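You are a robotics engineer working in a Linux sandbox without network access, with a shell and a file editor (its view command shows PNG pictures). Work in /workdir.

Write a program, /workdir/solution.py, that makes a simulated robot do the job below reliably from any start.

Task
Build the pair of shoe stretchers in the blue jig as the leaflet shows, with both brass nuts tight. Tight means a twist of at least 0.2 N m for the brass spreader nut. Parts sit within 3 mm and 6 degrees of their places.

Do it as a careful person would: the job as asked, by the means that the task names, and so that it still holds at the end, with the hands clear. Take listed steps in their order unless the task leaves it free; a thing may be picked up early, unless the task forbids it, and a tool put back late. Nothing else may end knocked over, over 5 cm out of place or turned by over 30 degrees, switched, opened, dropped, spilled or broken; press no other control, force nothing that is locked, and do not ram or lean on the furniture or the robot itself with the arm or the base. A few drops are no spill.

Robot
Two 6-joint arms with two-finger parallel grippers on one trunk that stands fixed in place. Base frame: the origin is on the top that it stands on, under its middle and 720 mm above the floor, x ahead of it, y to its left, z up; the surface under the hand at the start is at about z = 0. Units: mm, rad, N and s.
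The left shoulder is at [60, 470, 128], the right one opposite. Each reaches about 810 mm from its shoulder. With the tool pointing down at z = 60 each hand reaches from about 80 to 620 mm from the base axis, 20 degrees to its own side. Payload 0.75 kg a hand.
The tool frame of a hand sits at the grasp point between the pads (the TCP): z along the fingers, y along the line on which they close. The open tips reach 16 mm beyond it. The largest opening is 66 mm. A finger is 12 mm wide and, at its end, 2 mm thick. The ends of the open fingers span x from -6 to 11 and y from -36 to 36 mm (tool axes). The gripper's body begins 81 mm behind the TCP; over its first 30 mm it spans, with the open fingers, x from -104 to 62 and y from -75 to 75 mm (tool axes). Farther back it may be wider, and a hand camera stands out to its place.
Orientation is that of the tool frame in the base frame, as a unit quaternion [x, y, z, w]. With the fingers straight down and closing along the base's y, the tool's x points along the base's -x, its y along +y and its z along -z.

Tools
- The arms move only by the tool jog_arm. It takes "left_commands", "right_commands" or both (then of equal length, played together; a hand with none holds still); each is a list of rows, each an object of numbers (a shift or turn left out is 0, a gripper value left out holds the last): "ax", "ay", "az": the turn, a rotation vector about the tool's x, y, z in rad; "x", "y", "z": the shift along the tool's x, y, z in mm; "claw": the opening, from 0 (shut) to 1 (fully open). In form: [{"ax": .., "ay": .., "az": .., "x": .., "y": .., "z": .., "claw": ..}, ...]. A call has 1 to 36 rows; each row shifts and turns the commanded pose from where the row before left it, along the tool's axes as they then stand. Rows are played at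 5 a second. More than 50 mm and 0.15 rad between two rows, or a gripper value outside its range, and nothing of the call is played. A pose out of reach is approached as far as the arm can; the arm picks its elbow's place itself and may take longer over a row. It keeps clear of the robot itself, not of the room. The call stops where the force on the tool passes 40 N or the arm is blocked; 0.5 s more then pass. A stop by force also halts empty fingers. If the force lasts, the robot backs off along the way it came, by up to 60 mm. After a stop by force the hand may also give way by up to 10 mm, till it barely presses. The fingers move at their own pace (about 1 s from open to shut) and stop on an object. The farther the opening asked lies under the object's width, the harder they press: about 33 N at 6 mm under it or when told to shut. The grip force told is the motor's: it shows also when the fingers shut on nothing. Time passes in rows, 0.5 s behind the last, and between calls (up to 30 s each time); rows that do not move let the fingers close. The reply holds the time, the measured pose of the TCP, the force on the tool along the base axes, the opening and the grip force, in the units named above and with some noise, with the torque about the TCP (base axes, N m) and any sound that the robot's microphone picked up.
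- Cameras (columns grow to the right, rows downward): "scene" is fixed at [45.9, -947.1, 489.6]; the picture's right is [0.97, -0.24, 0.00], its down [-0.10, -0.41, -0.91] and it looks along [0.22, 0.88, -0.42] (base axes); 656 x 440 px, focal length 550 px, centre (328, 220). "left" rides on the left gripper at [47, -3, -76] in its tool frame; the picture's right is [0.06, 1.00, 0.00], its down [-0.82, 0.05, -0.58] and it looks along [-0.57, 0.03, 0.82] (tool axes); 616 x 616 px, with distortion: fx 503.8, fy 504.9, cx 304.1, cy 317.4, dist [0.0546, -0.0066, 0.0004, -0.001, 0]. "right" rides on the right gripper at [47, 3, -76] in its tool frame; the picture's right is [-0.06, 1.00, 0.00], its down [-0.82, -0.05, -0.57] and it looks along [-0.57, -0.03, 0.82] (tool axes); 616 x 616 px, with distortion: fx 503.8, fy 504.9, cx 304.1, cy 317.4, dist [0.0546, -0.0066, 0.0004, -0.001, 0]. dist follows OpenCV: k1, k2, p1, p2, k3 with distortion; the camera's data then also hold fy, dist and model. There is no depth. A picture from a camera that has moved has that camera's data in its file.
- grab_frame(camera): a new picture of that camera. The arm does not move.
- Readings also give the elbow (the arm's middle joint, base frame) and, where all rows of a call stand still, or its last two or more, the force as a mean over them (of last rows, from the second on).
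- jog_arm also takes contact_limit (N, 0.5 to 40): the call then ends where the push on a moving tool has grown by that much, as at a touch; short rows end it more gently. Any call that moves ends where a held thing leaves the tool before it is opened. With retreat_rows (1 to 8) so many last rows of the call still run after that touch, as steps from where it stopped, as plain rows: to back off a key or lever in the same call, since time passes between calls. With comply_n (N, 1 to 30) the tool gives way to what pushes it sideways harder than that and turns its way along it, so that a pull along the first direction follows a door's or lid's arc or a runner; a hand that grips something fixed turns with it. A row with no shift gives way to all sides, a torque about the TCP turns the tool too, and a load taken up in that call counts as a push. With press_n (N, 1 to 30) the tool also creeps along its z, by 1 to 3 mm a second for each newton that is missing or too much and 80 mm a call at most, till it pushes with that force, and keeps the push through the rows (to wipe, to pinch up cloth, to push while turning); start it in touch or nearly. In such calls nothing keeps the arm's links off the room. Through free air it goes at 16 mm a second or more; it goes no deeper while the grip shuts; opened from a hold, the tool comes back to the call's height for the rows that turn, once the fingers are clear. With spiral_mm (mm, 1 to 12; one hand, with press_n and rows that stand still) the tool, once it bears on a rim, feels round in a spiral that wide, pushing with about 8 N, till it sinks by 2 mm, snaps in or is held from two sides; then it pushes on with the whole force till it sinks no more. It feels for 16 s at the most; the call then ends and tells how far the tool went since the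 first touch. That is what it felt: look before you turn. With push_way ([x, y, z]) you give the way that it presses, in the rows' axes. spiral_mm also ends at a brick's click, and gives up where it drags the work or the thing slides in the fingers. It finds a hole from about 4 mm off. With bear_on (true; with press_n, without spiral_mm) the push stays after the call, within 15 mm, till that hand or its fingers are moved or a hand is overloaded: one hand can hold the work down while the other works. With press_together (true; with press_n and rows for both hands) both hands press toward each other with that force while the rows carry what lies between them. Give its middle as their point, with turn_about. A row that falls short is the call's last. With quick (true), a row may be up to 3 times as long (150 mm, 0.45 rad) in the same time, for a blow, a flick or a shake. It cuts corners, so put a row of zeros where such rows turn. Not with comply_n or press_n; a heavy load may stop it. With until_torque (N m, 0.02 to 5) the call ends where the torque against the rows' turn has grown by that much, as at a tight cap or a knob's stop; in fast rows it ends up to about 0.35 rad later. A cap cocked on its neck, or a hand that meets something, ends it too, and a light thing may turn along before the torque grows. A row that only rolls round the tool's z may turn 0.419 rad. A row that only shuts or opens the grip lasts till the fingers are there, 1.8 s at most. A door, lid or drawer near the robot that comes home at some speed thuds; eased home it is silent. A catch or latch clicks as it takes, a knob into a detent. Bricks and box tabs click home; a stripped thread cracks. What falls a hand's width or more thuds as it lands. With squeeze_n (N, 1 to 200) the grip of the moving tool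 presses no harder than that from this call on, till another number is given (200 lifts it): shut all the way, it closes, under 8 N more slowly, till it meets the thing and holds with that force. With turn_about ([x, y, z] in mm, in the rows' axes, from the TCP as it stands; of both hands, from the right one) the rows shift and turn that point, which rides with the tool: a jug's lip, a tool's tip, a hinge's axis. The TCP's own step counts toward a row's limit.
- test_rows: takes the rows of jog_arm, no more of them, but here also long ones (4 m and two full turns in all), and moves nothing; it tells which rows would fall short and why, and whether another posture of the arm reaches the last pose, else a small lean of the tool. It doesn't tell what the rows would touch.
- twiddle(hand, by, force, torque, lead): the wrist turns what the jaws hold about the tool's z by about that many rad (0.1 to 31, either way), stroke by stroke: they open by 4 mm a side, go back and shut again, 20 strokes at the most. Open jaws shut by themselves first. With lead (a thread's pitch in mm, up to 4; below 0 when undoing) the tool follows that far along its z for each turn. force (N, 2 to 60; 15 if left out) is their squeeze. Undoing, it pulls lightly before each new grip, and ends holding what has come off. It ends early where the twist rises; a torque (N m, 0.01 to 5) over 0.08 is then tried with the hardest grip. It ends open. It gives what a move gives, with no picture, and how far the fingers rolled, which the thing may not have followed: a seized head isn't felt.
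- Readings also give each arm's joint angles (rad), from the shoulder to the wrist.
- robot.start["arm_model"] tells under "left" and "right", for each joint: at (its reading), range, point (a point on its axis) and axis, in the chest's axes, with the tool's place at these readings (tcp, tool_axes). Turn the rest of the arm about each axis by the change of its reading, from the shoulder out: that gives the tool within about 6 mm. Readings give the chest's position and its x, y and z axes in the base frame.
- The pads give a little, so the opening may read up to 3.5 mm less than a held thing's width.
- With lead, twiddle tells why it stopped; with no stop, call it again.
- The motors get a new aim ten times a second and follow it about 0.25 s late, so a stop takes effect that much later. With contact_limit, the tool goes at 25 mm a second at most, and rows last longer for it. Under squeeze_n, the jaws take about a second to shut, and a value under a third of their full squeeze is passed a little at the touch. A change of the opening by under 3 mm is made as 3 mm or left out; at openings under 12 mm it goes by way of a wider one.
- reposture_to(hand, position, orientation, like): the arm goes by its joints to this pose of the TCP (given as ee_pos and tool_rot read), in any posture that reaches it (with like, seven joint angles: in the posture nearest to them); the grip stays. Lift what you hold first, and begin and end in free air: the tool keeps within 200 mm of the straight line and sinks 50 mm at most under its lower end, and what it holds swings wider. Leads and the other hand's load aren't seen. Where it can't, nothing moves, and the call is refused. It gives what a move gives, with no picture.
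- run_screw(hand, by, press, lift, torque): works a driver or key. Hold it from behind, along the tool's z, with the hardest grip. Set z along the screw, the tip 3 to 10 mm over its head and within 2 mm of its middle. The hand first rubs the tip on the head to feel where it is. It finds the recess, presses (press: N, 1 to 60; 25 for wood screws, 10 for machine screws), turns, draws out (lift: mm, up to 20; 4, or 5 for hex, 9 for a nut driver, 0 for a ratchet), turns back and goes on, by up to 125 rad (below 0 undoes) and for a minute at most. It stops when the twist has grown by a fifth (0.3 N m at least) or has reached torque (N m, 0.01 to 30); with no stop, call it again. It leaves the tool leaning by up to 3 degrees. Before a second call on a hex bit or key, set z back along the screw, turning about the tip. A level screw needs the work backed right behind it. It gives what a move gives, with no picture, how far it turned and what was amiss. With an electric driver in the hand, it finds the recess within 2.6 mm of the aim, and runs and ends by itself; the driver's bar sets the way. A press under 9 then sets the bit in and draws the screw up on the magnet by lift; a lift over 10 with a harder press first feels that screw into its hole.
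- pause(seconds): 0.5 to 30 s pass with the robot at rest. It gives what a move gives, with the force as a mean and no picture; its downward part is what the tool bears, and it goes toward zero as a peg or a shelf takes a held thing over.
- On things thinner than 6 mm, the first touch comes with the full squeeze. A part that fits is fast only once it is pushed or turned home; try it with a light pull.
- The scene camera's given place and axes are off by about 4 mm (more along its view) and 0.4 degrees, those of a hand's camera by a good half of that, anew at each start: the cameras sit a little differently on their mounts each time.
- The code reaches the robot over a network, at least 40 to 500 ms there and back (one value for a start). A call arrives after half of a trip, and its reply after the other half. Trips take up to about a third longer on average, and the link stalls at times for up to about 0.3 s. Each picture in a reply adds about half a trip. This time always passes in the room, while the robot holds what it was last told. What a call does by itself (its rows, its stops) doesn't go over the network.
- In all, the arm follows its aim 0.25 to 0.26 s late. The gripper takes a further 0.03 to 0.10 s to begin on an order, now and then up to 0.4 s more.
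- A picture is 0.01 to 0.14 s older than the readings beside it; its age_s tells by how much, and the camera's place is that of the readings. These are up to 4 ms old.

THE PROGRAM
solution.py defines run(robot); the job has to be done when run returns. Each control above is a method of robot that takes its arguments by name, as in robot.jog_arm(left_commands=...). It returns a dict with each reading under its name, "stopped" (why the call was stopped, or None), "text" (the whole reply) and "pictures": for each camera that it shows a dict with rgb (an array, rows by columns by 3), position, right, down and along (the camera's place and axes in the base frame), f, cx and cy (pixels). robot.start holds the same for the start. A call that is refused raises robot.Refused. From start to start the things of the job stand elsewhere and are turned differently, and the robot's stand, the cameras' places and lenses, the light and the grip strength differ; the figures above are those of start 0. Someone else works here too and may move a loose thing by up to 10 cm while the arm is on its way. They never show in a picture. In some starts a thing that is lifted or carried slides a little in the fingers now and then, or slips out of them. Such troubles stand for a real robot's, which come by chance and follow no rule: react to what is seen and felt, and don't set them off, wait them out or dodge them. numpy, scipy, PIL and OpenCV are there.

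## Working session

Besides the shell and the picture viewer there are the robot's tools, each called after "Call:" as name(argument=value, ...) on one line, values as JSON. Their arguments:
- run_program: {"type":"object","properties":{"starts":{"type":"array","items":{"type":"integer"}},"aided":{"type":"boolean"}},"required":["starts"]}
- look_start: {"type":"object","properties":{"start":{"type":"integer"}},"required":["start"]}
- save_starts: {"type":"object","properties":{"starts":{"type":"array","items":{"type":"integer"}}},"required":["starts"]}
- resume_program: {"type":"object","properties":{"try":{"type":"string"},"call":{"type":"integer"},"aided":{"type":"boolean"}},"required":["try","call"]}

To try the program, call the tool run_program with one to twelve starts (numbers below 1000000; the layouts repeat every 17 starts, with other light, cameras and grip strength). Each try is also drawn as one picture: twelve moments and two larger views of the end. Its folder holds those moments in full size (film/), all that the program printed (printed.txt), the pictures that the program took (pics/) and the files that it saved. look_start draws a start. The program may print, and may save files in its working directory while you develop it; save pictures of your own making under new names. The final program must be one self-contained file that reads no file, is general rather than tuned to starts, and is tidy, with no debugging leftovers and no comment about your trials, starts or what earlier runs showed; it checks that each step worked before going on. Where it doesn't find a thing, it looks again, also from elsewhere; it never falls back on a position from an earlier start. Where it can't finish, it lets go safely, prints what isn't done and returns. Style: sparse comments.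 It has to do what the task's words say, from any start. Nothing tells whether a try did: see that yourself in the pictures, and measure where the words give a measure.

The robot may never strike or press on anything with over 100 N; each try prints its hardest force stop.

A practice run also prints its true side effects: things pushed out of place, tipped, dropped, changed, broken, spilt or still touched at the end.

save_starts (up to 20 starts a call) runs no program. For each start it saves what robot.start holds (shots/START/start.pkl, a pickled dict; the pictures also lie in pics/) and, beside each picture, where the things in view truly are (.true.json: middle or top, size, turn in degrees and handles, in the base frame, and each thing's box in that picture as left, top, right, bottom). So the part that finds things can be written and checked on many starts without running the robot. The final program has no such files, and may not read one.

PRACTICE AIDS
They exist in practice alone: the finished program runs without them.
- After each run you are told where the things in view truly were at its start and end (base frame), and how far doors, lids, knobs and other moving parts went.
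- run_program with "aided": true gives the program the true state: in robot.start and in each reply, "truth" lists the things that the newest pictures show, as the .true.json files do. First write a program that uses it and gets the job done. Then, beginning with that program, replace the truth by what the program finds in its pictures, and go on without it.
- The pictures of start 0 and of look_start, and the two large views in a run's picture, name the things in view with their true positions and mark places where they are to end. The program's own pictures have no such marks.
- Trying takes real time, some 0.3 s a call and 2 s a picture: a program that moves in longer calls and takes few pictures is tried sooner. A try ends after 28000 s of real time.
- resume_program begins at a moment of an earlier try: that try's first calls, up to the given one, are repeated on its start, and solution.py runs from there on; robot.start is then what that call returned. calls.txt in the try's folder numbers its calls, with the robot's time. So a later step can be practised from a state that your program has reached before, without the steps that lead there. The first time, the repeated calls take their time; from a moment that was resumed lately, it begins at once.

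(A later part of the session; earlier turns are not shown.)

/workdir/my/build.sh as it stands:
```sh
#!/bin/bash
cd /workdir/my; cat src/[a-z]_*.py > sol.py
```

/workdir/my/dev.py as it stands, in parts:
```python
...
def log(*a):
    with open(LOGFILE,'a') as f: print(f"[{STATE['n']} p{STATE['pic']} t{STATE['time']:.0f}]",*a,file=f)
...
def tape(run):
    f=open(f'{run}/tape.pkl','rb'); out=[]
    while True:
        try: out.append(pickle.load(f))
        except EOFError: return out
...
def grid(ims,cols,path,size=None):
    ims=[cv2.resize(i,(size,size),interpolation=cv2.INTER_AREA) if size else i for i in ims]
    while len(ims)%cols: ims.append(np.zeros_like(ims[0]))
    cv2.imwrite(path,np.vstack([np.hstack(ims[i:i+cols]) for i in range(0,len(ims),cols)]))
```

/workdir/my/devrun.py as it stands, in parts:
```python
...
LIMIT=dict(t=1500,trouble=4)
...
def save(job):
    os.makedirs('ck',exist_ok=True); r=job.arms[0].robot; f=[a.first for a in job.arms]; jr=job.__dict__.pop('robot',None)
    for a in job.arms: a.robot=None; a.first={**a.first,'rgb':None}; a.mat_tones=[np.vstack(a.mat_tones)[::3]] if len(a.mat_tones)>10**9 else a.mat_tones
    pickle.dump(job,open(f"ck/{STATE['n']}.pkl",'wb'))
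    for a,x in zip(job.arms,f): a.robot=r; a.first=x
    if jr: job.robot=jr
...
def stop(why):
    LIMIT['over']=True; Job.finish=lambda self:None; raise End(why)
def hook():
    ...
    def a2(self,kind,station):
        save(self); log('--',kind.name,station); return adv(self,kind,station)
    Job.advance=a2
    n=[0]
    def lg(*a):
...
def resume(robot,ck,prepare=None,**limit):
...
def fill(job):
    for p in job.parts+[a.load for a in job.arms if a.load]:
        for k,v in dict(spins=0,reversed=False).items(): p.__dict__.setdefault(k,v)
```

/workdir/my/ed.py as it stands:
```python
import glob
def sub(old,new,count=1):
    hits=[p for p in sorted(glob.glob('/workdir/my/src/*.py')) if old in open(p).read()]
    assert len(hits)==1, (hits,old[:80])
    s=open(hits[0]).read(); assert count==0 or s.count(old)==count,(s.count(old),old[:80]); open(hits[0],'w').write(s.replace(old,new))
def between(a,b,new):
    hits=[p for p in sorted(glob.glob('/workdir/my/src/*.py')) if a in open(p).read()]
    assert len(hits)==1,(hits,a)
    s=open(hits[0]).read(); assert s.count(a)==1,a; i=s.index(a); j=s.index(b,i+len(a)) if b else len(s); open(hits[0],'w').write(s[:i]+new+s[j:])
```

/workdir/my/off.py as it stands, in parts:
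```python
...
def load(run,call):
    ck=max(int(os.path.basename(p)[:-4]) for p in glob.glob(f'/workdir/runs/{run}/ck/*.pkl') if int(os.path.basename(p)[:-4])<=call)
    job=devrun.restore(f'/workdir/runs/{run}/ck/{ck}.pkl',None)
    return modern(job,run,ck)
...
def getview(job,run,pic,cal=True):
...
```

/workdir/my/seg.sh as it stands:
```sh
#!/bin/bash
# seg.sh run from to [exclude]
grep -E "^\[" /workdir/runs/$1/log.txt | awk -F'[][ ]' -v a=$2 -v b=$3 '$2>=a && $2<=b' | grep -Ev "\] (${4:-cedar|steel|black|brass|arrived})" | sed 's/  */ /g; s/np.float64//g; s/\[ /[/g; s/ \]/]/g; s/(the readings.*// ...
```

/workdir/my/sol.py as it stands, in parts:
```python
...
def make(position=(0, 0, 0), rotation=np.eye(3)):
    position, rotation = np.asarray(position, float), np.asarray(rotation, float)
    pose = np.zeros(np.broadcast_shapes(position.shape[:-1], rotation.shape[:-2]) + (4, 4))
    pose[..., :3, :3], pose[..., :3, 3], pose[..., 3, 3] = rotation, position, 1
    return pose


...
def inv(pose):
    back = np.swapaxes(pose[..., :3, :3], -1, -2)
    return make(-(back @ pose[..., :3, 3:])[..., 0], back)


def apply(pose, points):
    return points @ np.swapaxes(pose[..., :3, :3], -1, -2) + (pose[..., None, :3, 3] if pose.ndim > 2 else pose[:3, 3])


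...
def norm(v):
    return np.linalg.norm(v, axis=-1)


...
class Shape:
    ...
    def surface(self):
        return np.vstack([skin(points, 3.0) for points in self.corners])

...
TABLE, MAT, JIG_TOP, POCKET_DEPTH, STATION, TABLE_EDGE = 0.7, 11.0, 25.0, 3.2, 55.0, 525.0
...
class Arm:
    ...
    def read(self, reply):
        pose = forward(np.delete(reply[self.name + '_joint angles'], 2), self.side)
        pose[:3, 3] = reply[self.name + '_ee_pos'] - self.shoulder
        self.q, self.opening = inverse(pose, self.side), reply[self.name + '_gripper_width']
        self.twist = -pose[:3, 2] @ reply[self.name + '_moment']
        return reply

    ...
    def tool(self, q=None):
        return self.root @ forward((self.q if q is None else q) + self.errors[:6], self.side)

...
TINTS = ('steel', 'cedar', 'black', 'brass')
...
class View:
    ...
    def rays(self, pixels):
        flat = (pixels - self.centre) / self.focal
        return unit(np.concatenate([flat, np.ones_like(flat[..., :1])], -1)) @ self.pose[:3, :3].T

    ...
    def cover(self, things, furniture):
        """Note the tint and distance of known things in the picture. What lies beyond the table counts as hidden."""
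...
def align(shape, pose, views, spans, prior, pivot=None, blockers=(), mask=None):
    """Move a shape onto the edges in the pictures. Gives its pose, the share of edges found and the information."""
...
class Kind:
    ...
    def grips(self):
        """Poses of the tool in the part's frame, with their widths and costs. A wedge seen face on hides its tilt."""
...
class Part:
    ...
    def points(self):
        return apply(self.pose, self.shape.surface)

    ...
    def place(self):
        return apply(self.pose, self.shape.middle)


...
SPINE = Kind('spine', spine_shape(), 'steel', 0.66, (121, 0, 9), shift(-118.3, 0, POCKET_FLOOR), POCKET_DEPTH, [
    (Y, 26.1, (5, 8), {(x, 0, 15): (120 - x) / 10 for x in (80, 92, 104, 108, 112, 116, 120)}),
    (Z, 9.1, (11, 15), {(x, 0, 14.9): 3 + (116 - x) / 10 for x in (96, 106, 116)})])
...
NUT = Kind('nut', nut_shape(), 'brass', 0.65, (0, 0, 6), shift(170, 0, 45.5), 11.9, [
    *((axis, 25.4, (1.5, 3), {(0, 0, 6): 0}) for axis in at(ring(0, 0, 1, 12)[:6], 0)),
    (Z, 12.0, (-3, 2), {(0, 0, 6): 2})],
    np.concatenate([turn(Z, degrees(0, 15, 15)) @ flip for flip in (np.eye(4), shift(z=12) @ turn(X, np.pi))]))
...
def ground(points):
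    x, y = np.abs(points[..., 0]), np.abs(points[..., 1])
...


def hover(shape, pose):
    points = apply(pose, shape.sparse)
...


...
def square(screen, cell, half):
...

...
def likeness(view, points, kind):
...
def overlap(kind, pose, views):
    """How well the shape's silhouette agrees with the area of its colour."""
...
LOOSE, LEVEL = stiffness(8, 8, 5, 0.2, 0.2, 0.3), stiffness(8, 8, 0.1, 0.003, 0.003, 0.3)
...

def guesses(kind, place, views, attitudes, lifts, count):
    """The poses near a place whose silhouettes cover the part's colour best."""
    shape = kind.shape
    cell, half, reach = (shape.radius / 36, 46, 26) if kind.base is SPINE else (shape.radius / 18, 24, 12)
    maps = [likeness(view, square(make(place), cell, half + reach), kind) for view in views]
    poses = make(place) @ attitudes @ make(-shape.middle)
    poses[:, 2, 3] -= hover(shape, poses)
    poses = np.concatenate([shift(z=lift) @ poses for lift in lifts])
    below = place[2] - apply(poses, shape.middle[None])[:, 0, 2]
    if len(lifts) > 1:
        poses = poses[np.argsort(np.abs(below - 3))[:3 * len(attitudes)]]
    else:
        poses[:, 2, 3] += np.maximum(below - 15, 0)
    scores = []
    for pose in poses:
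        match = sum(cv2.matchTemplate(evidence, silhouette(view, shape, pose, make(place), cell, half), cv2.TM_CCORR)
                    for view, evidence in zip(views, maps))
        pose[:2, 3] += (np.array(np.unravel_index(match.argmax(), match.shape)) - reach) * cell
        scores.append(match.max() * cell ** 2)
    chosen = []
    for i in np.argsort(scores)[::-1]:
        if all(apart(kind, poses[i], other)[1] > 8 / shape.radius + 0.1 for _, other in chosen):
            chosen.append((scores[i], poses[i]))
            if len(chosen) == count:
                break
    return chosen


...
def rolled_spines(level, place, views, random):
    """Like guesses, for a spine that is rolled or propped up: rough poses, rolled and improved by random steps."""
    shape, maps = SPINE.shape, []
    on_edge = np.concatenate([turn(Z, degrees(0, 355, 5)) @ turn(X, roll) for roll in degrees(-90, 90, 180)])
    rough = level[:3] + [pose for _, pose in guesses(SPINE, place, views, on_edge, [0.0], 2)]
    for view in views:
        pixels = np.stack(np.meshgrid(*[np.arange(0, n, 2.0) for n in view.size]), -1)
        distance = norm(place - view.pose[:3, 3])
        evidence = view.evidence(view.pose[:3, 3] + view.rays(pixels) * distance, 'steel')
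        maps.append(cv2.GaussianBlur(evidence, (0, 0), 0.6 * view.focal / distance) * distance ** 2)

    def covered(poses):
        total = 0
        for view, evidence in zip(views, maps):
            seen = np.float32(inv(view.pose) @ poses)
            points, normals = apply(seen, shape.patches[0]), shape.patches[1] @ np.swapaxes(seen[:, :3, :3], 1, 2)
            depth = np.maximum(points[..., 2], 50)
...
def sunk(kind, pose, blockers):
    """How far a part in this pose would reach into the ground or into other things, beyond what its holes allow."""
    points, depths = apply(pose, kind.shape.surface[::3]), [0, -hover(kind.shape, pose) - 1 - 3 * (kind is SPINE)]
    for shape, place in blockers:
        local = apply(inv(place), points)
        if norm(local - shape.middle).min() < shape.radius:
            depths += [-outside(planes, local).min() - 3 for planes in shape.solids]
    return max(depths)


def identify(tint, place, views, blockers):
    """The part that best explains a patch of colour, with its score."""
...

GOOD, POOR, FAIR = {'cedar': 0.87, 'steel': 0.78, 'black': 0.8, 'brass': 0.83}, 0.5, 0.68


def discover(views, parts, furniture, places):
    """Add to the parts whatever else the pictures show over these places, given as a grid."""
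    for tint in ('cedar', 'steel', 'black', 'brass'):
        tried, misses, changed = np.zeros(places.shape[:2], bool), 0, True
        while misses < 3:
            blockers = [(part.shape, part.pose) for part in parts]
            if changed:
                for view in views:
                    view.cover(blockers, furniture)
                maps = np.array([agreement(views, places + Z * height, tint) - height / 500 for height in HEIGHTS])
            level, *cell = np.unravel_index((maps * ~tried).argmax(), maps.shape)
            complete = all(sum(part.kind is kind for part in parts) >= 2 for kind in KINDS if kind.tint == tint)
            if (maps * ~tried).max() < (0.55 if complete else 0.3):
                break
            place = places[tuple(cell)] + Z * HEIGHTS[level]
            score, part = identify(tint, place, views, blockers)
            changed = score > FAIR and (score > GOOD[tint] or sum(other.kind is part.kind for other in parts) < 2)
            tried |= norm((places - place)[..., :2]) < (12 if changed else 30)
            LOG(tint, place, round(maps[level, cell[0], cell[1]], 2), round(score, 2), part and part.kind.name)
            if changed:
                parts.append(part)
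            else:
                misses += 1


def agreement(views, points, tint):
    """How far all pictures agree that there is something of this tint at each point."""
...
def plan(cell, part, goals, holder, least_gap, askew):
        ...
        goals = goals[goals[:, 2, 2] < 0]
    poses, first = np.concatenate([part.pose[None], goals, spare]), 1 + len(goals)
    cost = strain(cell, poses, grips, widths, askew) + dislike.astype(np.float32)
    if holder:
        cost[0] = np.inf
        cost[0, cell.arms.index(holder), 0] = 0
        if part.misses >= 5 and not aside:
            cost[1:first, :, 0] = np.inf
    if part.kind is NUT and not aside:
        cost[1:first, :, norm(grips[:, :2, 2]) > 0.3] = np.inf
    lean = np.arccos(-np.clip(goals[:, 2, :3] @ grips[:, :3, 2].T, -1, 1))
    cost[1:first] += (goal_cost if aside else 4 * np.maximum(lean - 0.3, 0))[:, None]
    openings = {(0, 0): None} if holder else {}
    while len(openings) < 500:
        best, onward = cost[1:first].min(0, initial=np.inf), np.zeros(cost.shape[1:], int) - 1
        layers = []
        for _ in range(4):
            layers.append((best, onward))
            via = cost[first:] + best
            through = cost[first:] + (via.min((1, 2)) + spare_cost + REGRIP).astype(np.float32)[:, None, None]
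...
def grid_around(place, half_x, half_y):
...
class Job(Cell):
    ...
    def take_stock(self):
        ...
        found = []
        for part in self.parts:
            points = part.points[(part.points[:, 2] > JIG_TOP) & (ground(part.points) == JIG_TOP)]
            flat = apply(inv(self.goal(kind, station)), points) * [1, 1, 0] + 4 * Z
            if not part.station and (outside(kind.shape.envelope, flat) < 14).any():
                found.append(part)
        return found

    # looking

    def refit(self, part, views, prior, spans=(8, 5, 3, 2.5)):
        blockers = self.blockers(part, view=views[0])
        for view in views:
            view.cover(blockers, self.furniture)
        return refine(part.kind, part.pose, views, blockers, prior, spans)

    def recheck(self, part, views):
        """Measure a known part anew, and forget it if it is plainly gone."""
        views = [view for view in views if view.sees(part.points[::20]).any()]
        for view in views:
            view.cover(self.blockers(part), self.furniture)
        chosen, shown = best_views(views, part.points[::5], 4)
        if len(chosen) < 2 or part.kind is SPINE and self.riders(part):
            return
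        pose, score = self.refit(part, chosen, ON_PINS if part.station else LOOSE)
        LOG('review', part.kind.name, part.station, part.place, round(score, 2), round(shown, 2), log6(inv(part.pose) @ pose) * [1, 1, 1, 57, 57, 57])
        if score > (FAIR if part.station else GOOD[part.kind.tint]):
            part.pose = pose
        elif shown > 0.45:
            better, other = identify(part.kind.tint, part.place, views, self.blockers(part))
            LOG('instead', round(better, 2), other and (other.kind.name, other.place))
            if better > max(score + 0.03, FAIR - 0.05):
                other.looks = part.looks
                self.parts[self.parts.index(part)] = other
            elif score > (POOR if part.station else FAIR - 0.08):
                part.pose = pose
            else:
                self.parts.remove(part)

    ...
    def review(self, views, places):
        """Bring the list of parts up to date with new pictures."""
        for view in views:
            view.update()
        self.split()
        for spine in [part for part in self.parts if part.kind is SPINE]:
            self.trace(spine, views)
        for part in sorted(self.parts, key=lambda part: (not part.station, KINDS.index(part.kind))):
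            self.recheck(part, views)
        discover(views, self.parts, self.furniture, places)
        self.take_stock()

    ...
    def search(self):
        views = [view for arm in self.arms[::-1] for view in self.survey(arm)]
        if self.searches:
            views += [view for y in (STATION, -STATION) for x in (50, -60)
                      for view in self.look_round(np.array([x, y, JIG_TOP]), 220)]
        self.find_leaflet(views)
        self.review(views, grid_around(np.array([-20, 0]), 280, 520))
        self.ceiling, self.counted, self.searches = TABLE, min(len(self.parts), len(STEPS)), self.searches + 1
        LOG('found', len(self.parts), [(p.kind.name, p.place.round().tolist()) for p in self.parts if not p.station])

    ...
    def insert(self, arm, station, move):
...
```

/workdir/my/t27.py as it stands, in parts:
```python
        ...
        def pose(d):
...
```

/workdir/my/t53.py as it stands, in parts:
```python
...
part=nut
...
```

```bash
cd /workdir/my; cat > t55.py <<'E'
from off import *
run='026_start2012'
for ck in (526,547,556,566):
    job=load(run,ck)
    for a in job.arms:
        if a.load: print(ck,'held',(a.tool()@a.load.pose)[:3,2].round(2),a.load.reversed)
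    for p in job.parts:
        if p.kind is NUT and p.place[1]>0: print(ck,p.place.round(),p.pose[:3,2].round(2),p.reversed)
job=load(run,526); held=job.arms[0].load
t=tape(f'/workdir/runs/{run}'); job.arms[0].read(t[529][2]); print('at put-down',(job.arms[0].tool()@held.pose)[:3,2].round(2))
ims=[cv2.imread(f'/workdir/runs/{run}/tp/{p}.png')[::-1,::-1] for p in (28,29,31,38,39,41)]
cv2.imwrite('o.png',cv2.resize(np.vstack([np.hstack(ims[:3]),np.hstack(ims[3:])]),None,fx=.6,fy=.6,interpolation=cv2.INTER_AREA))
E
python3 t55.py
```

```text
526 held [0.01 0.03 1.  ] True
547 [-68. 217.  24.] [0.64 0.77 0.  ] False
556 held [ 0.64  0.77 -0.01] False
566 [-67. 220.  17.] [ 0. -0. -1.] False
at put-down [0.64 0.77 0.03]
```

View /workdir/my/o.png

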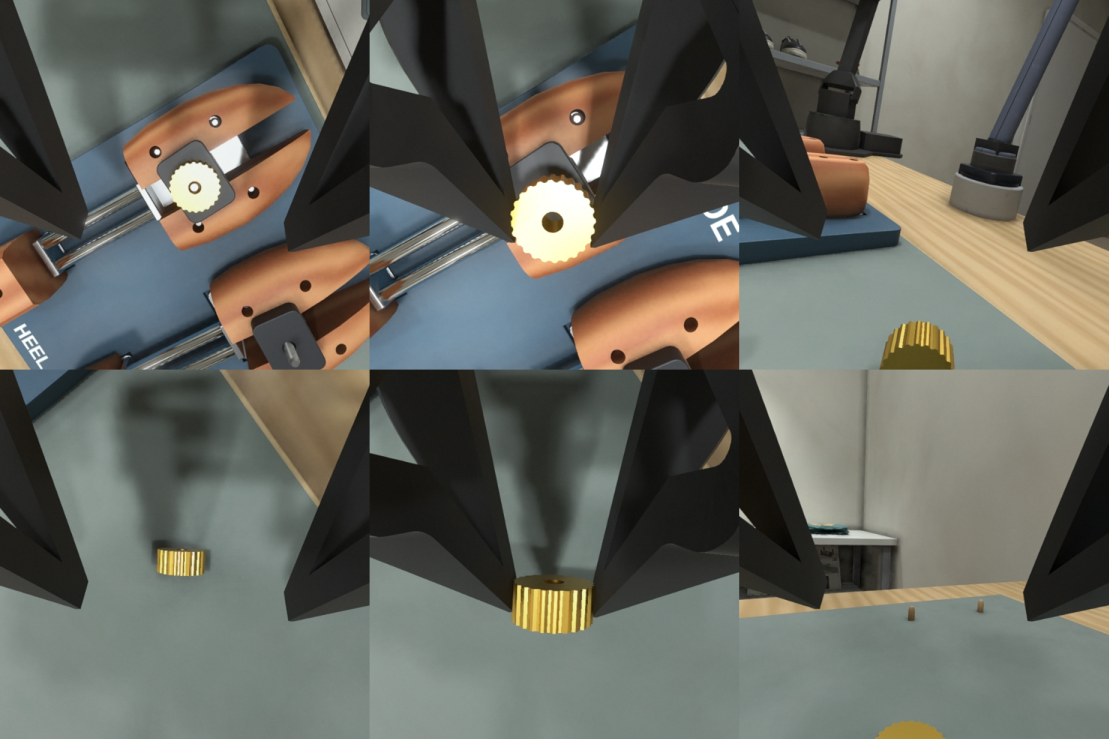

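```bash
cd /workdir/my; python3 - <<'E'
from ed import *
sub("""    if part.kind is NUT and not aside:
        cost[1:first, :, norm(grips[:, :2, 2]) > 0.3] = np.inf
""","""    if part.kind is NUT and not aside:
        on_stud = part.reversed and not holder and ground(part.place) == JIG_TOP
        cost[0 if on_stud else 1:first, :, norm(grips[:, :2, 2]) > 0.3] = np.inf
""")
sub("""                other.looks = part.looks
                self.parts[self.parts.index(part)] = other
            elif score > (POOR if part.station else FAIR - 0.08):
""","""                other.looks, other.reversed = part.looks, part.reversed
                other.pose = max(other.pose @ other.kind.twins, key=lambda twin: twin[:3, 2] @ part.pose[:3, 2])
                self.parts[self.parts.index(part)] = other
            elif score > (POOR if part.station else FAIR - 0.08 - 0.05 * self.zeal):
""")
sub("""        discover(views, self.parts, self.furniture, places)
""","""        discover(views, self.parts, self.furniture, places, self.zeal)
""")
sub("""    # looking

""","""    # looking

    @property
    def zeal(self):
        \"\"\"From 0 to 3, how faint a sight is followed up. It grows when the table has to be searched again.\"\"\"
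        return np.clip(self.searches - 1, 0, 3)

""")
sub("def discover(views, parts, furniture, places):","def discover(views, parts, furniture, places, zeal):")
sub("        while misses < 3:","        while misses < 3 + zeal:")
sub("(0.55 if complete else 0.3):","(0.55 if complete else 0.3 - 0.05 * zeal):")
sub("""            changed = score > FAIR and (score > GOOD[tint] or sum(other.kind is part.kind for other in parts) < 2)
""","""            lacking = part and sum(other.kind is part.kind for other in parts) < 2
            changed = score > (FAIR - 0.05 * zeal if lacking else GOOD[tint])
""")
sub("""    points, depths = apply(pose, kind.shape.surface[::3]), [0, -hover(kind.shape, pose) - 1 - 3 * (kind is SPINE)]
    for shape, place in blockers:
        local = apply(inv(place), points)
""","""    points = apply(pose, kind.shape.surface)
    depths = [0, (ground(points) - points[:, 2]).max() - 1 - 3 * (kind is SPINE)]
    for shape, place in blockers:
        local = apply(inv(place), points[::3])
""")
E
./build.sh; python3 t53.py | tail -8
cat > t56.py <<'E'
from off import *
import time
run='025_start2008'
sol.LOG=print
for ck,pics in ((459,range(136,176)),(539,range(176,215)),(621,range(215,255))):
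  for searches in (2,3,4):
    job=load(run,ck); devrun.fill(job); job.searches=searches
    views=[getview(job,run,p) for p in pics]
    t=time.time()
    sol.LOG=lambda *a: a[0] in TINTS and print(*a)
    job.review(views, grid_around(np.array([-20, 0]), 280, 520))
    print(ck,searches,len(job.parts),[(p.place.round(),p.pose[:3,2].round(2)) for p in job.parts if p.kind is SPINE],time.time()-t,flush=True)
E
timeout 560 python3 t56.py
```

```text
plan nut 24.7 318 [(0, 0, 57), (400, 0, 57), (400, 0, 278), (673, 0, 278), (673, 0, 277), (303, 0, 277), (303, 0, 81), (1, 0, 81)]
left tool z [ 0.  0. -1.] -> [ 0.  0. -1.] nut z [0. 0. 1.] [-232.   80.    7.] 25.4 43.4 43.4 False 3.7
plan nut 21.2 304 [(0, 0, 278), (613, 0, 278), (613, 0, 277), (591, 0, 277), (591, 0, 81), (1, 0, 81)]
left tool z [-0.38 -0.66 -0.64] -> [-0.53 -0.36 -0.77] nut z [0.85 0.53 0.  ] [-68. 220.  24.] 25.4 43.4 43.4 False 3.2
plan nut 12.4 203 [(0, 0, 277), (579, 0, 277), (579, 0, 24), (1, 0, 24)]
left tool z [ 0.56  0.32 -0.77] -> [-0.66 -0.38 -0.64] nut z [ 0.  0. -1.] [-68. 220.  17.] 25.4 43.4 43.4 False 3.5
plan nut 0.5 58 [(0, 0, 24), (1, 0, 24)]
left tool z [ 0.  0. -1.] -> [-0. -0. -1.] nut z [-0. -0. -1.] [52. 54. 73.] 25.4 43.4 43.4 True 1.0
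steel [-92.  520.   17.7] 0.38 0.4 spine
steel [ 24.  520.   28.7] 0.38 0.38 spine
steel [ -80.  -520.     7.7] 0.37 0.42 spine
steel [ 144.  -520.     7.7] 0.37 0.39 spine
459 2 11 [(array([-15.,  54.,  50.]), array([0., 0., 1.]))] 19.723864316940308
steel [-92.  520.   17.7] 0.38 0.4 spine
steel [ 24.  520.   28.7] 0.38 0.38 spine
steel [ -80.  -520.     7.7] 0.37 0.42 spine
steel [ 144.  -520.     7.7] 0.37 0.39 spine
steel [-124.   520.    17.7] 0.37 0.44 spine
459 3 11 [(array([-15.,  54.,  50.]), array([0., 0., 1.]))] 21.840802669525146
steel [-92.  520.   17.7] 0.38 0.4 spine
steel [ 24.  520.   28.7] 0.38 0.38 spine
steel [ -80.  -520.     7.7] 0.37 0.42 spine
steel [ 144.  -520.     7.7] 0.37 0.39 spine
steel [-124.   520.    17.7] 0.37 0.44 spine
steel [ -48.  -520.     7.7] 0.36 0.38 spine
459 4 11 [(array([-15.,  54.,  50.]), array([0., 0., 1.]))] 25.15354013442993
steel [ -80.  -520.    17.7] 0.44 0.41 spine
steel [ -48.  -520.    17.7] 0.37 0.41 spine
steel [-112.  -520.    17.7] 0.37 0.43 spine
steel [ -16.  -520.     7.7] 0.36 0.41 spine
539 2 11 [(array([-15.,  54.,  50.]), array([0., 0., 1.]))] 20.579758167266846
steel [ -80.  -520.    17.7] 0.44 0.41 spine
steel [ -48.  -520.    17.7] 0.37 0.41 spine
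steel [-112.  -520.    17.7] 0.37 0.43 spine
steel [ -16.  -520.     7.7] 0.36 0.41 spine
steel [ 148.  -520.     7.7] 0.36 0.34 spine
539 3 11 [(array([-15.,  54.,  50.]), array([0., 0., 1.]))] 25.202871084213257
steel [ -80.  -520.    17.7] 0.44 0.41 spine
steel [ -48.  -520.    17.7] 0.37 0.41 spine
steel [-112.  -520.    17.7] 0.37 0.43 spine
steel [ -16.  -520.     7.7] 0.36 0.41 spine
steel [ 148.  -520.     7.7] 0.36 0.34 spine
steel [ 188.  -520.     7.7] 0.36 0.43 spine
539 4 11 [(array([-15.,  54.,  50.]), array([0., 0., 1.]))] 29.641450881958008
steel [188.  520.   17.7] 0.49 0.45 spine
steel [156.  520.   17.7] 0.46 0.41 spine
steel [-64.  520.   17.7] 0.46 0.5 spine
steel [ 96.  520.   17.7] 0.44 0.39 spine
621 2 11 [(array([-15.,  54.,  50.]), array([0., 0., 1.]))] 22.258299350738525
steel [188.  520.   17.7] 0.49 0.45 spine
steel [156.  520.   17.7] 0.46 0.41 spine
steel [-64.  520.   17.7] 0.46 0.5 spine
steel [ 96.  520.   17.7] 0.44 0.39 spine
steel [-100.   520.    17.7] 0.43 0.5 spine
621 3 11 [(array([-15.,  54.,  50.]), array([0., 0., 1.]))] 25.52834177017212
steel [188.  520.   17.7] 0.49 0.45 spine
steel [156.  520.   17.7] 0.46 0.41 spine
steel [-64.  520.   17.7] 0.46 0.5 spine
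steel [ 96.  520.   17.7] 0.44 0.39 spine
steel [-100.   520.    17.7] 0.43 0.5 spine
steel [-24.  520.   17.7] 0.42 0.49 spine
621 4 11 [(array([-15.,  54.,  50.]), array([0., 0., 1.]))] 29.578818559646606
```

```bash
cd /workdir/my; python3 - <<'E'
from ed import *
sub("""        tried, misses, changed = np.zeros(places.shape[:2], bool), 0, True
""","""        tried, misses, changed = (tint == 'steel') & (np.abs(places[..., 1]) > TABLE_EDGE - 25), 0, True
""")
E
./build.sh; timeout 560 python3 t56.py
```

```text
459 2 11 [(array([-15.,  54.,  50.]), array([0., 0., 1.]))] 6.689455986022949
459 3 11 [(array([-15.,  54.,  50.]), array([0., 0., 1.]))] 6.407778263092041
steel [ 16. 124.  50.] 0.16 0.53 spine
459 4 11 [(array([-15.,  54.,  50.]), array([0., 0., 1.]))] 9.635205745697021
539 2 11 [(array([-15.,  54.,  50.]), array([0., 0., 1.]))] 5.584299802780151
539 3 11 [(array([-15.,  54.,  50.]), array([0., 0., 1.]))] 5.453563690185547
steel [-48. 128.  39.] 0.17 0.0 None
539 4 11 [(array([-15.,  54.,  50.]), array([0., 0., 1.]))] 8.37462067604065
621 2 11 [(array([-15.,  54.,  50.]), array([0., 0., 1.]))] 5.7972846031188965
621 3 11 [(array([-15.,  54.,  50.]), array([0., 0., 1.]))] 5.953113079071045
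621 4 11 [(array([-15.,  54.,  50.]), array([0., 0., 1.]))] 7.111418962478638
```

```bash
cd /workdir/my; python3 t51.py; cat > t57.py <<'E'
from off import *
run='025_start2008'
job=load(run,130)
views=[getview(job,run,p) for p in (50,51,52,53,54,55)]
print([v.sighting is not None for v in views])
blockers=[(p.shape,p.pose) for p in job.parts]
for v in views: v.cover(blockers,job.furniture)
score,part=identify('steel',np.array([-25,122,28.]),views[3:],blockers)
for v in views:
    p,share,_=align(SPINE.shape,part.pose,[v],(8,5,5,3,2.5),LOOSE,None,blockers)
    print(apply(p,SPINE.shape.middle).round(1),round(share,2),round(overlap(SPINE,p,[v]),2))
E
python3 t57.py
```

```text
[101, 110, 212, 222, 235, 243, 256, 264, 284, 303, 319, 328, 342, 356, 376, 459, 539, 621, 704, 786]
[('spine', array([ -5., 175.,  40.]))]
[131. 130.  18.] 0.27991322 0.3520319296799427 (array([204.,  77.,  48.]), [[0.66, 0.53, 0.54], [-0.74, 0.35, 0.57], [0.11, -0.77, 0.62]]) 3.369436264038086
[ 43. 122.  28.] 0.261792 0.32110234577741004 (array([ 70., 206.,  27.]), [[0.25, 0.96, -0.13], [0.96, -0.23, 0.18], [0.14, -0.17, -0.98]]) 3.4823708534240723
[-77. 130.  28.] 0.22563982 0.0 None 3.1832501888275146
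[('spine', array([ -5., 175.,  40.]))]
[-25. 122.  28.] 0.2697879 0.5167353709296116 (array([ -9., 107.,  35.]), [[0.99, -0.09, -0.05], [-0.07, -0.18, -0.98], [0.08, 0.98, -0.19]]) 3.6510770320892334
[-77. 126.  28.] 0.18006787 0.501369489104613 (array([ -8., 107.,  36.]), [[0.99, -0.12, -0.05], [-0.07, -0.17, -0.98], [0.11, 0.98, -0.18]]) 3.3145127296447754
[ 47. 122.  61.] 0.14180037 0.0 None 3.1636195182800293
[True, True, True, True, True, True]
[ -8.4 107.9  32.7] 0.53 0.6
[ -8.7 107.   33.2] 0.6 0.54
[ -9.3 108.8  31.6] 0.39 0.49
[ -8.5 106.6  35.1] 0.54 0.56
[ -8.4 106.9  32.4] 0.66 0.5
[ -7.1 109.   32.1] 0.55 0.43
```

```bash
cd /workdir/my; python3 - <<'E'
from ed import *
sub('''"""From 0 to 3, how faint a sight is followed up. It grows when the table has to be searched again."""
        return np.clip(self.searches - 1, 0, 3)''','''"""From 0 to 4, how faint a sight is followed up. It grows when the table has to be searched again."""
        return np.clip(self.searches - 1, 0, 4)''')
sub('''    """Add to the parts whatever else the pictures show over these places, given as a grid."""
''','''    """Add to the parts whatever else shows over this grid of places. Gives the places that remain unexplained."""
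    unexplained = []
''')
sub("""            else:
                misses += 1

""","""            else:
                misses, unexplained = misses + 1, unexplained + [place] * (not complete)
    return unexplained

""")
sub('''        """Bring the list of parts up to date with new pictures."""
''','''        """Bring the list of parts up to date with new pictures. Gives the places that remain unexplained."""
''')
sub("""        discover(views, self.parts, self.furniture, places, self.zeal)
        self.take_stock()
""","""        unexplained = discover(views, self.parts, self.furniture, places, self.zeal)
        self.take_stock()
        return unexplained
""")
sub("""        self.review(views, grid_around(np.array([-20, 0]), 280, 520))
""","""        self.unsure += self.review(views, grid_around(np.array([-20, 0]), 280, 520))[:self.zeal][::-1]
""")
E
./build.sh; cat > ../solution.py <<'E'
import sys; sys.path.insert(0,'/workdir/my'); import devrun
def prep(job): job.searches=4
def run(robot): devrun.resume(robot,'/workdir/runs/025_start2008/ck/376.pkl',prep,t=2000,trouble=10)
E
python3 - <<'E'
import re
p='/workdir/my/devrun.py'; s=open(p).read()
s=s.replace("        save(self); log('--',kind.name,station); return adv","        save(self); log('--',kind.name,station)\n        if kind.name==LIMIT.get('until'): stop('reached')\n        return adv")
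open(p,'w').write(s)
p='/workdir/solution.py'; s=open(p).read().replace("trouble=10","trouble=10,until='left toe half'"); open(p,'w').write(s)
E
```

```text
(no output)
```

Call:
resume_program(try="025_start2008", call=376)

```text
start 2008: the program ran to its end; ended at 1455 s after 345 calls; force stops 0; side effects: none; picture: runs/027_start2008/film.png
truly, at the start (base frame, mm): stretcher spine middle [343.0, 175.0, 39.0], turned -90.0 degrees; cedar toe half middle [407.0, -233.0, 27.0], turned -90.0 degrees; cedar toe half middle [407.0, -166.0, 27.0], turned -90.0 degrees; cedar heel block middle [209.0, -397.0, 32.0], turned -81.0 degrees; spreader wedge middle [392.0, 360.0, 24.0], turned 21.0 degrees; stretcher spine middle [343.0, 270.0, 39.0], turned -90.0 degrees; cedar toe half middle [407.0, -368.0, 27.0], turned -90.0 degrees; cedar toe half middle [373.0, -468.0, 17.0], turned -80.0 degrees; cedar heel block middle [208.0, -183.0, 32.0], turned 83.0 degrees; spreader wedge middle [509.0, 349.0, 14.0], turned 6.0 degrees; brass spreader nut middle [204.0, 236.0, 17.0], turned -39.0 degrees; brass spreader nut middle [250.0, -238.0, 17.0], turned -157.0 degrees; stretcher jig middle [348.0, 0.0, 18.0], turned -90.0 degrees; stretcher board middle [348.0, 0.0, 11.0], turned -90.0 degrees; leaflet middle [624.0, 28.0, 133.0], turned -93.0 degrees
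truly, at the end (base frame, mm): stretcher spine middle [333.0, 54.0, 50.0], turned -90.0 degrees; cedar toe half middle [408.0, -233.0, 27.0], turned -90.0 degrees; cedar toe half middle [408.0, -166.0, 27.0], turned -90.0 degrees; cedar heel block middle [209.0, -397.0, 32.0], turned -81.0 degrees; spreader wedge middle [392.0, 360.0, 24.0], turned 21.0 degrees; stretcher spine middle [334.0, -54.0, 50.0], turned -90.0 degrees; cedar toe half middle [408.0, -368.0, 27.0], turned -90.0 degrees; cedar toe half middle [373.0, -468.0, 17.0], turned -80.0 degrees; cedar heel block middle [209.0, -183.0, 32.0], turned 83.0 degrees; spreader wedge middle [509.0, 349.0, 14.0], turned 6.0 degrees; brass spreader nut middle [204.0, 236.0, 17.0], turned -39.0 degrees; brass spreader nut middle [250.0, -238.0, 17.0], turned -157.0 degrees; stretcher jig middle [348.0, 0.0, 18.0], turned -90.0 degrees; stretcher board middle [348.0, 0.0, 11.0], turned -90.0 degrees; leaflet middle [624.0, 28.0, 133.0], turned -93.0 degrees
END reached
```

```bash
cd /workdir/my; cp pure_024.py ../solution.py; W=170 ./seg.sh 027_start2008 0 9999 "arrived|settle|way|miss|review (left|right|heel|wedge|nut)|twist|round nut|straddle" | head -70
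```

```text
[0 p-1 t0] -- spine -1
[83 p39 t868] review spine 1 [-15.28 54.36 50.5] 0.75 1.0 [0.12 0.13 -0.4 0.07 -0.03 0.]
[83 p39 t868] steel [16. 124. 50.] 0.16 0.47 spine
[83 p39 t868] found 11 [('heel block', [-140.0, -183.0, 33.0]), ('right toe half', [59.0, -167.0, 28.0]), ('right toe half', [25.0, -468.0, 18.0]), ('left toe half', [59.
[90 p42 t894] review spine 1 [-15.17 54.46 50.5] 0.75 0.81 [-0.16 0.01 -0.25 0.16 0.01 0.02]
[90 p42 t894] steel [-84. 128. 28.] 0.15 0.0 None
[90 p42 t894] steel [48. 124. 18.] 0.14 0.0 None
[90 p42 t894] steel [-52. 128. 39.] 0.14 0.25 spine
[90 p42 t894] steel [116. 24. 53.] 0.13 0.26 spine
[90 p42 t894] steel [12. 132. 39.] 0.12 0.0 None
[90 p42 t894] -- spine -1
[171 p81 t1050] review spine 1 [-15.33 54.43 50.5] 0.75 1.0 [-0.01 0.05 -0.49 0.09 -0.06 -0.01]
[171 p81 t1050] steel [-48. 124. 39.] 0.15 0.4 spine
[171 p81 t1050] steel [260. 500. 17.7] 0.13 0.43 spine
[171 p81 t1050] steel [16. 124. 50.] 0.12 0.29 spine
[171 p81 t1050] steel [-156. 500. 50.7] 0.11 0.4 spine
[171 p81 t1050] steel [-84. 500. 39.7] 0.1 0.42 spine
[171 p81 t1050] found 11 [('heel block', [-140.0, -183.0, 32.0]), ('right toe half', [59.0, -167.0, 28.0]), ('right toe half', [24.0, -468.0, 18.0]), ('left toe half', [5
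[178 p84 t1090] review spine 1 [-15.38 54.43 50.5] 0.7 0.68 [0.03 0.03 -0.3 0.2 -0.04 0.05]
[178 p84 t1090] steel [-4. 128. 39.] 0.19 0.31 spine
[178 p84 t1090] steel [-44. 128. 39.] 0.17 0.46 spine
[178 p84 t1090] steel [52. 24. 75.] 0.13 0.37 spine
[178 p84 t1090] steel [52. 120. 50.] 0.13 0.26 spine
[190 p90 t1124] review spine 1 [-15.37 54.44 50.5] 0.77 0.69 [0.06 0.01 -0.21 0.11 0.1 -0.04]
[190 p90 t1124] steel [-60. 128. 28.] 0.18 0.0 None
[190 p90 t1124] steel [8. 128. 39.] 0.17 0.0 None
[190 p90 t1124] steel [-84. 24. 75.] 0.13 0.0 None
[197 p93 t1153] -- spine -1
[280 p133 t1302] review spine 1 [-15.26 54.32 50.5] 0.69 1.0 [0.55 1.05 -1.53 0.29 -0.16 -0.06]
[280 p133 t1302] steel [-44. 124. 39.] 0.16 0.55 spine
[280 p133 t1302] found 12 [('heel block', [-140.0, -183.0, 32.0]), ('right toe half', [59.0, -167.0, 28.0]), ('right toe half', [25.0, -468.0, 18.0]), ('left toe half', [
[280 p133 t1302] -- spine -1
[280 p133 t1302] no plan 1 1.2 False
[280 p133 t1302] no plan 1 -1 False
[280 p133 t1302] plan spine 16.6 12 [(0, 0, 346), (91, 0, 346)]
[284 p134 t1329] confirm spine 0.59 0.2 0.1 0
[290 p137 t1341] review spine 1 [-14.79 55.13 50.5] 0.74 0.7 [-0.48 -0.75 -0.16 0.04 0.05 0.05]
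[290 p137 t1341] review spine None [-6.45 112.95 32.22] 0.53 0.95 [0. -0.66 0.22 -0.09 0.1 0.22]
[290 p137 t1341] instead 0.32 ('spine', array([71.54, 115.95, 43.91]))
[290 p137 t1341] -- spine -1
[290 p137 t1341] no plan 1 1.2 False
[290 p137 t1341] no plan 1 -1 False
[290 p137 t1341] plan spine 19.7 20 [(0, 0, 336), (114, 0, 336)]
[292 p138 t1350] confirm spine 0.56 0.4 0.3 1
[296 p138 t1359] at grip [[-0.27 -1.51 0.52]]
[297 p138 t1360] gripped 8.5 9.1
[299 p139 t1362] load 0.64 [-0.33 -0.14 0.12 -0.13 -0.16 0.5] 8.5
[299 p139 t1362] -- spine -1
[299 p139 t1362] no plan 1 1.2 False
[299 p139 t1362] no plan 1 -1 False
[299 p139 t1362] plan spine 9.3 2 [(0, 0, 0), (87, 0, 0)]
[302 p140 t1372] load 0.63 [-0.12 0.2 -0.07 0.02 -0.52 -0.4] 8.5
[304 p140 t1377] put [0.38 -0.95 -0.41]
[309 p141 t1382] rests 0.13 ((0.4908432000784345), (0.002411674141019715))
[315 p144 t1393] review spine None [-224. 18.1 55.87] 0.38 0.87 [-0.1 -0.57 -1.59 -0.4 -0.52 0.09]
[315 p144 t1393] instead 0.79 ('spine', array([-209.91, 12.72, 29.52]))
[315 p144 t1393] -- spine -1
[315 p144 t1393] plan spine 0.4 6 [(0, 1, 270), (1, 1, 270)]
[319 p145 t1409] confirm spine 0.8 0.7 0.0 0
[323 p145 t1417] at grip [[-0.2 -0.41 0.04]]
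[324 p145 t1418] gripped 25.5 26.1
[326 p146 t1420] load 0.79 [0.24 0.01 -0.1 -0.1 -0.13 -0.04] 25.5
[326 p146 t1420] -- spine -1
[326 p146 t1420] plan spine 0.7 2 [(0, 1, 0), (1, 1, 0)]
[328 p147 t1427] load 0.78 [0.02 -0.02 -0.02 -0.06 0.07 0.05] 25.5
[333 p148 t1437] load 0.8 [0.03 0. -0.01 -0.16 0.08 -0.02] 25.5
[334 p148 t1439] down [0.51 0.22 -0.43]
[339 p149 t1444] SET spine -1 0.78 0.8 [0.81 0.36 -0.07] [0.79 0.26 -0.57 -0.34 -0.13 0.11]
[345 p152 t1455] review spine 1 [-15.25 54.45 50.5] 0.78 0.68 [-0.11 -0.11 -0.47 0.08 -0.02 0.03]
[345 p152 t1455] review spine -1 [-14.61 -54.5 50.5] 0.73 0.9 [-0.02 0.23 -0.7 0.1 -0.08 -0.07]
```

```bash
cd /workdir/my; cat > t58.py <<'E'
from off import *
import time
from multiprocessing import Pool
cases=[('027_start2008',90,(40,41,42),(-52,128,39)),('027_start2008',90,(40,41,42),(48,124,18)),('027_start2008',197,(82,83,84),(-4,128,39)),('027_start2008',197,(82,83,84),(-44,128,39)),
('027_start2008',197,(88,89,90),(-60,128,28)),('027_start2008',197,(88,89,90),(8,128,39)),('027_start2008',90,range(0,40),(16,124,50)),('027_start2008',197,range(43,82),(-48,124,39)),
('025_start2008',130,(50,51,52),(43,122,28)),('025_start2008',130,(50,51,52),(-77,130,28)),('025_start2008',130,(53,54,55),(-25,122,28)),('025_start2008',130,(53,54,55),(47,122,61))]
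def one(c):
    run,ck,pics,place=c
    job=load(run,ck); devrun.fill(job)
    views=[getview(job,run,p) for p in pics]
    blockers=[(p.shape,p.pose) for p in job.parts]
    for v in views: v.cover(blockers,job.furniture)
    t=time.time(); score,part=identify('steel',np.array(place,float),views,blockers)
    return f"{run} {list(pics)[:3]} {place} {score:.2f} {part and (part.place.round(),part.pose[:3,2].round(2))} {time.time()-t:.1f}"
if __name__=='__main__':
    with Pool(4) as p: print('\n'.join(p.map(one,cases,1)))
E
nproc; python3 t58.py
```

```text
2
027_start2008 [40, 41, 42] (-52, 128, 39) 0.44 (array([-117.,  198.,   77.]), array([ 0.96, -0.08,  0.28])) 7.1
027_start2008 [40, 41, 42] (48, 124, 18) 0.00 None 6.6
027_start2008 [82, 83, 84] (-4, 128, 39) 0.33 (array([ 74., 112.,  38.]), array([ 0.09, -0.97, -0.24])) 7.5
027_start2008 [82, 83, 84] (-44, 128, 39) 0.46 (array([ -6., 111.,  33.]), array([ 0.02, -1.  , -0.05])) 7.1
027_start2008 [88, 89, 90] (-60, 128, 28) 0.00 None 6.8
027_start2008 [88, 89, 90] (8, 128, 39) 0.00 None 6.8
027_start2008 [0, 1, 2] (16, 124, 50) 0.46 (array([ -7., 111.,  35.]), array([ 0.02, -1.  , -0.04])) 8.0
027_start2008 [43, 44, 45] (-48, 124, 39) 0.40 (array([ -6., 111.,  37.]), array([ 0.04, -0.99,  0.11])) 7.9
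025_start2008 [50, 51, 52] (43, 122, 28) 0.32 (array([ 70., 206.,  27.]), array([-0.13,  0.18, -0.98])) 8.2
025_start2008 [50, 51, 52] (-77, 130, 28) 0.00 None 7.6
025_start2008 [53, 54, 55] (-25, 122, 28) 0.57 (array([ -8., 107.,  32.]), array([-0.05, -0.98, -0.18])) 4.3
025_start2008 [53, 54, 55] (47, 122, 61) 0.00 None 3.8
```

```bash
cd /workdir/my; cp -r src src_027; python3 - <<'E'
from ed import *
sub("def guesses(kind, place, views, attitudes, lifts, count):","def guesses(kind, place, views, attitudes, lifts, count, floor=-1):")
sub("    maps = [likeness(view, square(make(place), cell, half + reach), kind) for view in views]","    maps = [likeness(view, square(make(place), cell, half + reach), kind).clip(floor) for view in views]")
sub("guesses(SPINE, place, views, on_edge, [0.0], 2)]","guesses(SPINE, place, views, on_edge, [0.0], 2, FLOOR)]")
sub("view.rays(pixels) * distance, 'steel')","view.rays(pixels) * distance, 'steel').clip(FLOOR2)")
sub("GOOD, POOR, FAIR =","import os;FLOOR=float(os.environ.get('F',-1));FLOOR2=float(os.environ.get('G',-1))\nGOOD, POOR, FAIR =")
E
./build.sh; sed -i 's/Pool(4)/Pool(2)/' t58.py; F=-0.3 python3 t58.py; F=-0.3 G=-0.3 python3 t58.py
```

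```text
027_start2008 [40, 41, 42] (-52, 128, 39) 0.44 (array([ -7., 111.,  35.]), array([-0.02, -1.  , -0.03])) 3.8
027_start2008 [40, 41, 42] (48, 124, 18) 0.42 (array([ -7., 112.,  40.]), array([-0.  , -1.  , -0.03])) 3.8
027_start2008 [82, 83, 84] (-4, 128, 39) 0.46 (array([ -6., 111.,  33.]), array([ 0.02, -1.  , -0.05])) 3.4
027_start2008 [82, 83, 84] (-44, 128, 39) 0.46 (array([ -6., 111.,  33.]), array([ 0.02, -1.  , -0.05])) 3.5
027_start2008 [88, 89, 90] (-60, 128, 28) 0.45 (array([ -6., 111.,  35.]), array([ 0.01, -1.  , -0.08])) 3.5
027_start2008 [88, 89, 90] (8, 128, 39) 0.45 (array([ -6., 111.,  35.]), array([ 0.01, -1.  , -0.08])) 3.4
027_start2008 [0, 1, 2] (16, 124, 50) 0.52 (array([ -7., 112.,  33.]), array([ 0.03, -0.99, -0.14])) 3.6
027_start2008 [43, 44, 45] (-48, 124, 39) 0.40 (array([ -6., 111.,  37.]), array([ 0.04, -0.99,  0.11])) 3.4
025_start2008 [50, 51, 52] (43, 122, 28) 0.57 (array([ -8., 107.,  32.]), array([-0.04, -0.98, -0.21])) 3.6
025_start2008 [50, 51, 52] (-77, 130, 28) 0.52 (array([ -9., 107.,  33.]), array([-0.05, -0.98, -0.18])) 3.5
025_start2008 [53, 54, 55] (-25, 122, 28) 0.58 (array([ -8., 107.,  32.]), array([-0.05, -0.98, -0.18])) 3.7
025_start2008 [53, 54, 55] (47, 122, 61) 0.50 (array([ -8., 107.,  34.]), array([-0.04, -0.98, -0.18])) 3.4
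027_start2008 [40, 41, 42] (-52, 128, 39) 0.41 (array([ -7., 111.,  38.]), array([ 0.  , -1.  , -0.09])) 3.4
027_start2008 [40, 41, 42] (48, 124, 18) 0.52 (array([ -6., 113.,  33.]), array([ 0.04, -0.98, -0.19])) 3.6
027_start2008 [82, 83, 84] (-4, 128, 39) 0.51 (array([ -7., 113.,  33.]), array([ 0.03, -0.98, -0.17])) 4.0
027_start2008 [82, 83, 84] (-44, 128, 39) 0.49 (array([ -6., 113.,  33.]), array([ 0.03, -0.99, -0.15])) 3.7
027_start2008 [88, 89, 90] (-60, 128, 28) 0.42 (array([ -6., 111.,  37.]), array([ 0.  , -1.  , -0.09])) 3.8
027_start2008 [88, 89, 90] (8, 128, 39) 0.45 (array([ -6., 112.,  35.]), array([ 0.04, -0.97, -0.23])) 3.8
027_start2008 [0, 1, 2] (16, 124, 50) 0.44 (array([ -7., 113.,  36.]), array([ 0.03, -1.  , -0.09])) 3.5
027_start2008 [43, 44, 45] (-48, 124, 39) 0.47 (array([ -6., 112.,  33.]), array([ 0.02, -0.98, -0.21])) 3.8
025_start2008 [50, 51, 52] (43, 122, 28) 0.53 (array([ -9., 107.,  33.]), array([-0.05, -0.98, -0.19])) 3.9
025_start2008 [50, 51, 52] (-77, 130, 28) 0.44 (array([ -8., 107.,  34.]), array([-0.03, -0.94, -0.34])) 3.9
025_start2008 [53, 54, 55] (-25, 122, 28) 0.45 (array([ -8., 107.,  36.]), array([-0.06, -0.97, -0.23])) 3.7
025_start2008 [53, 54, 55] (47, 122, 61) 0.45 (array([ -8., 107.,  35.]), array([-0.06, -0.97, -0.23])) 3.5
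```

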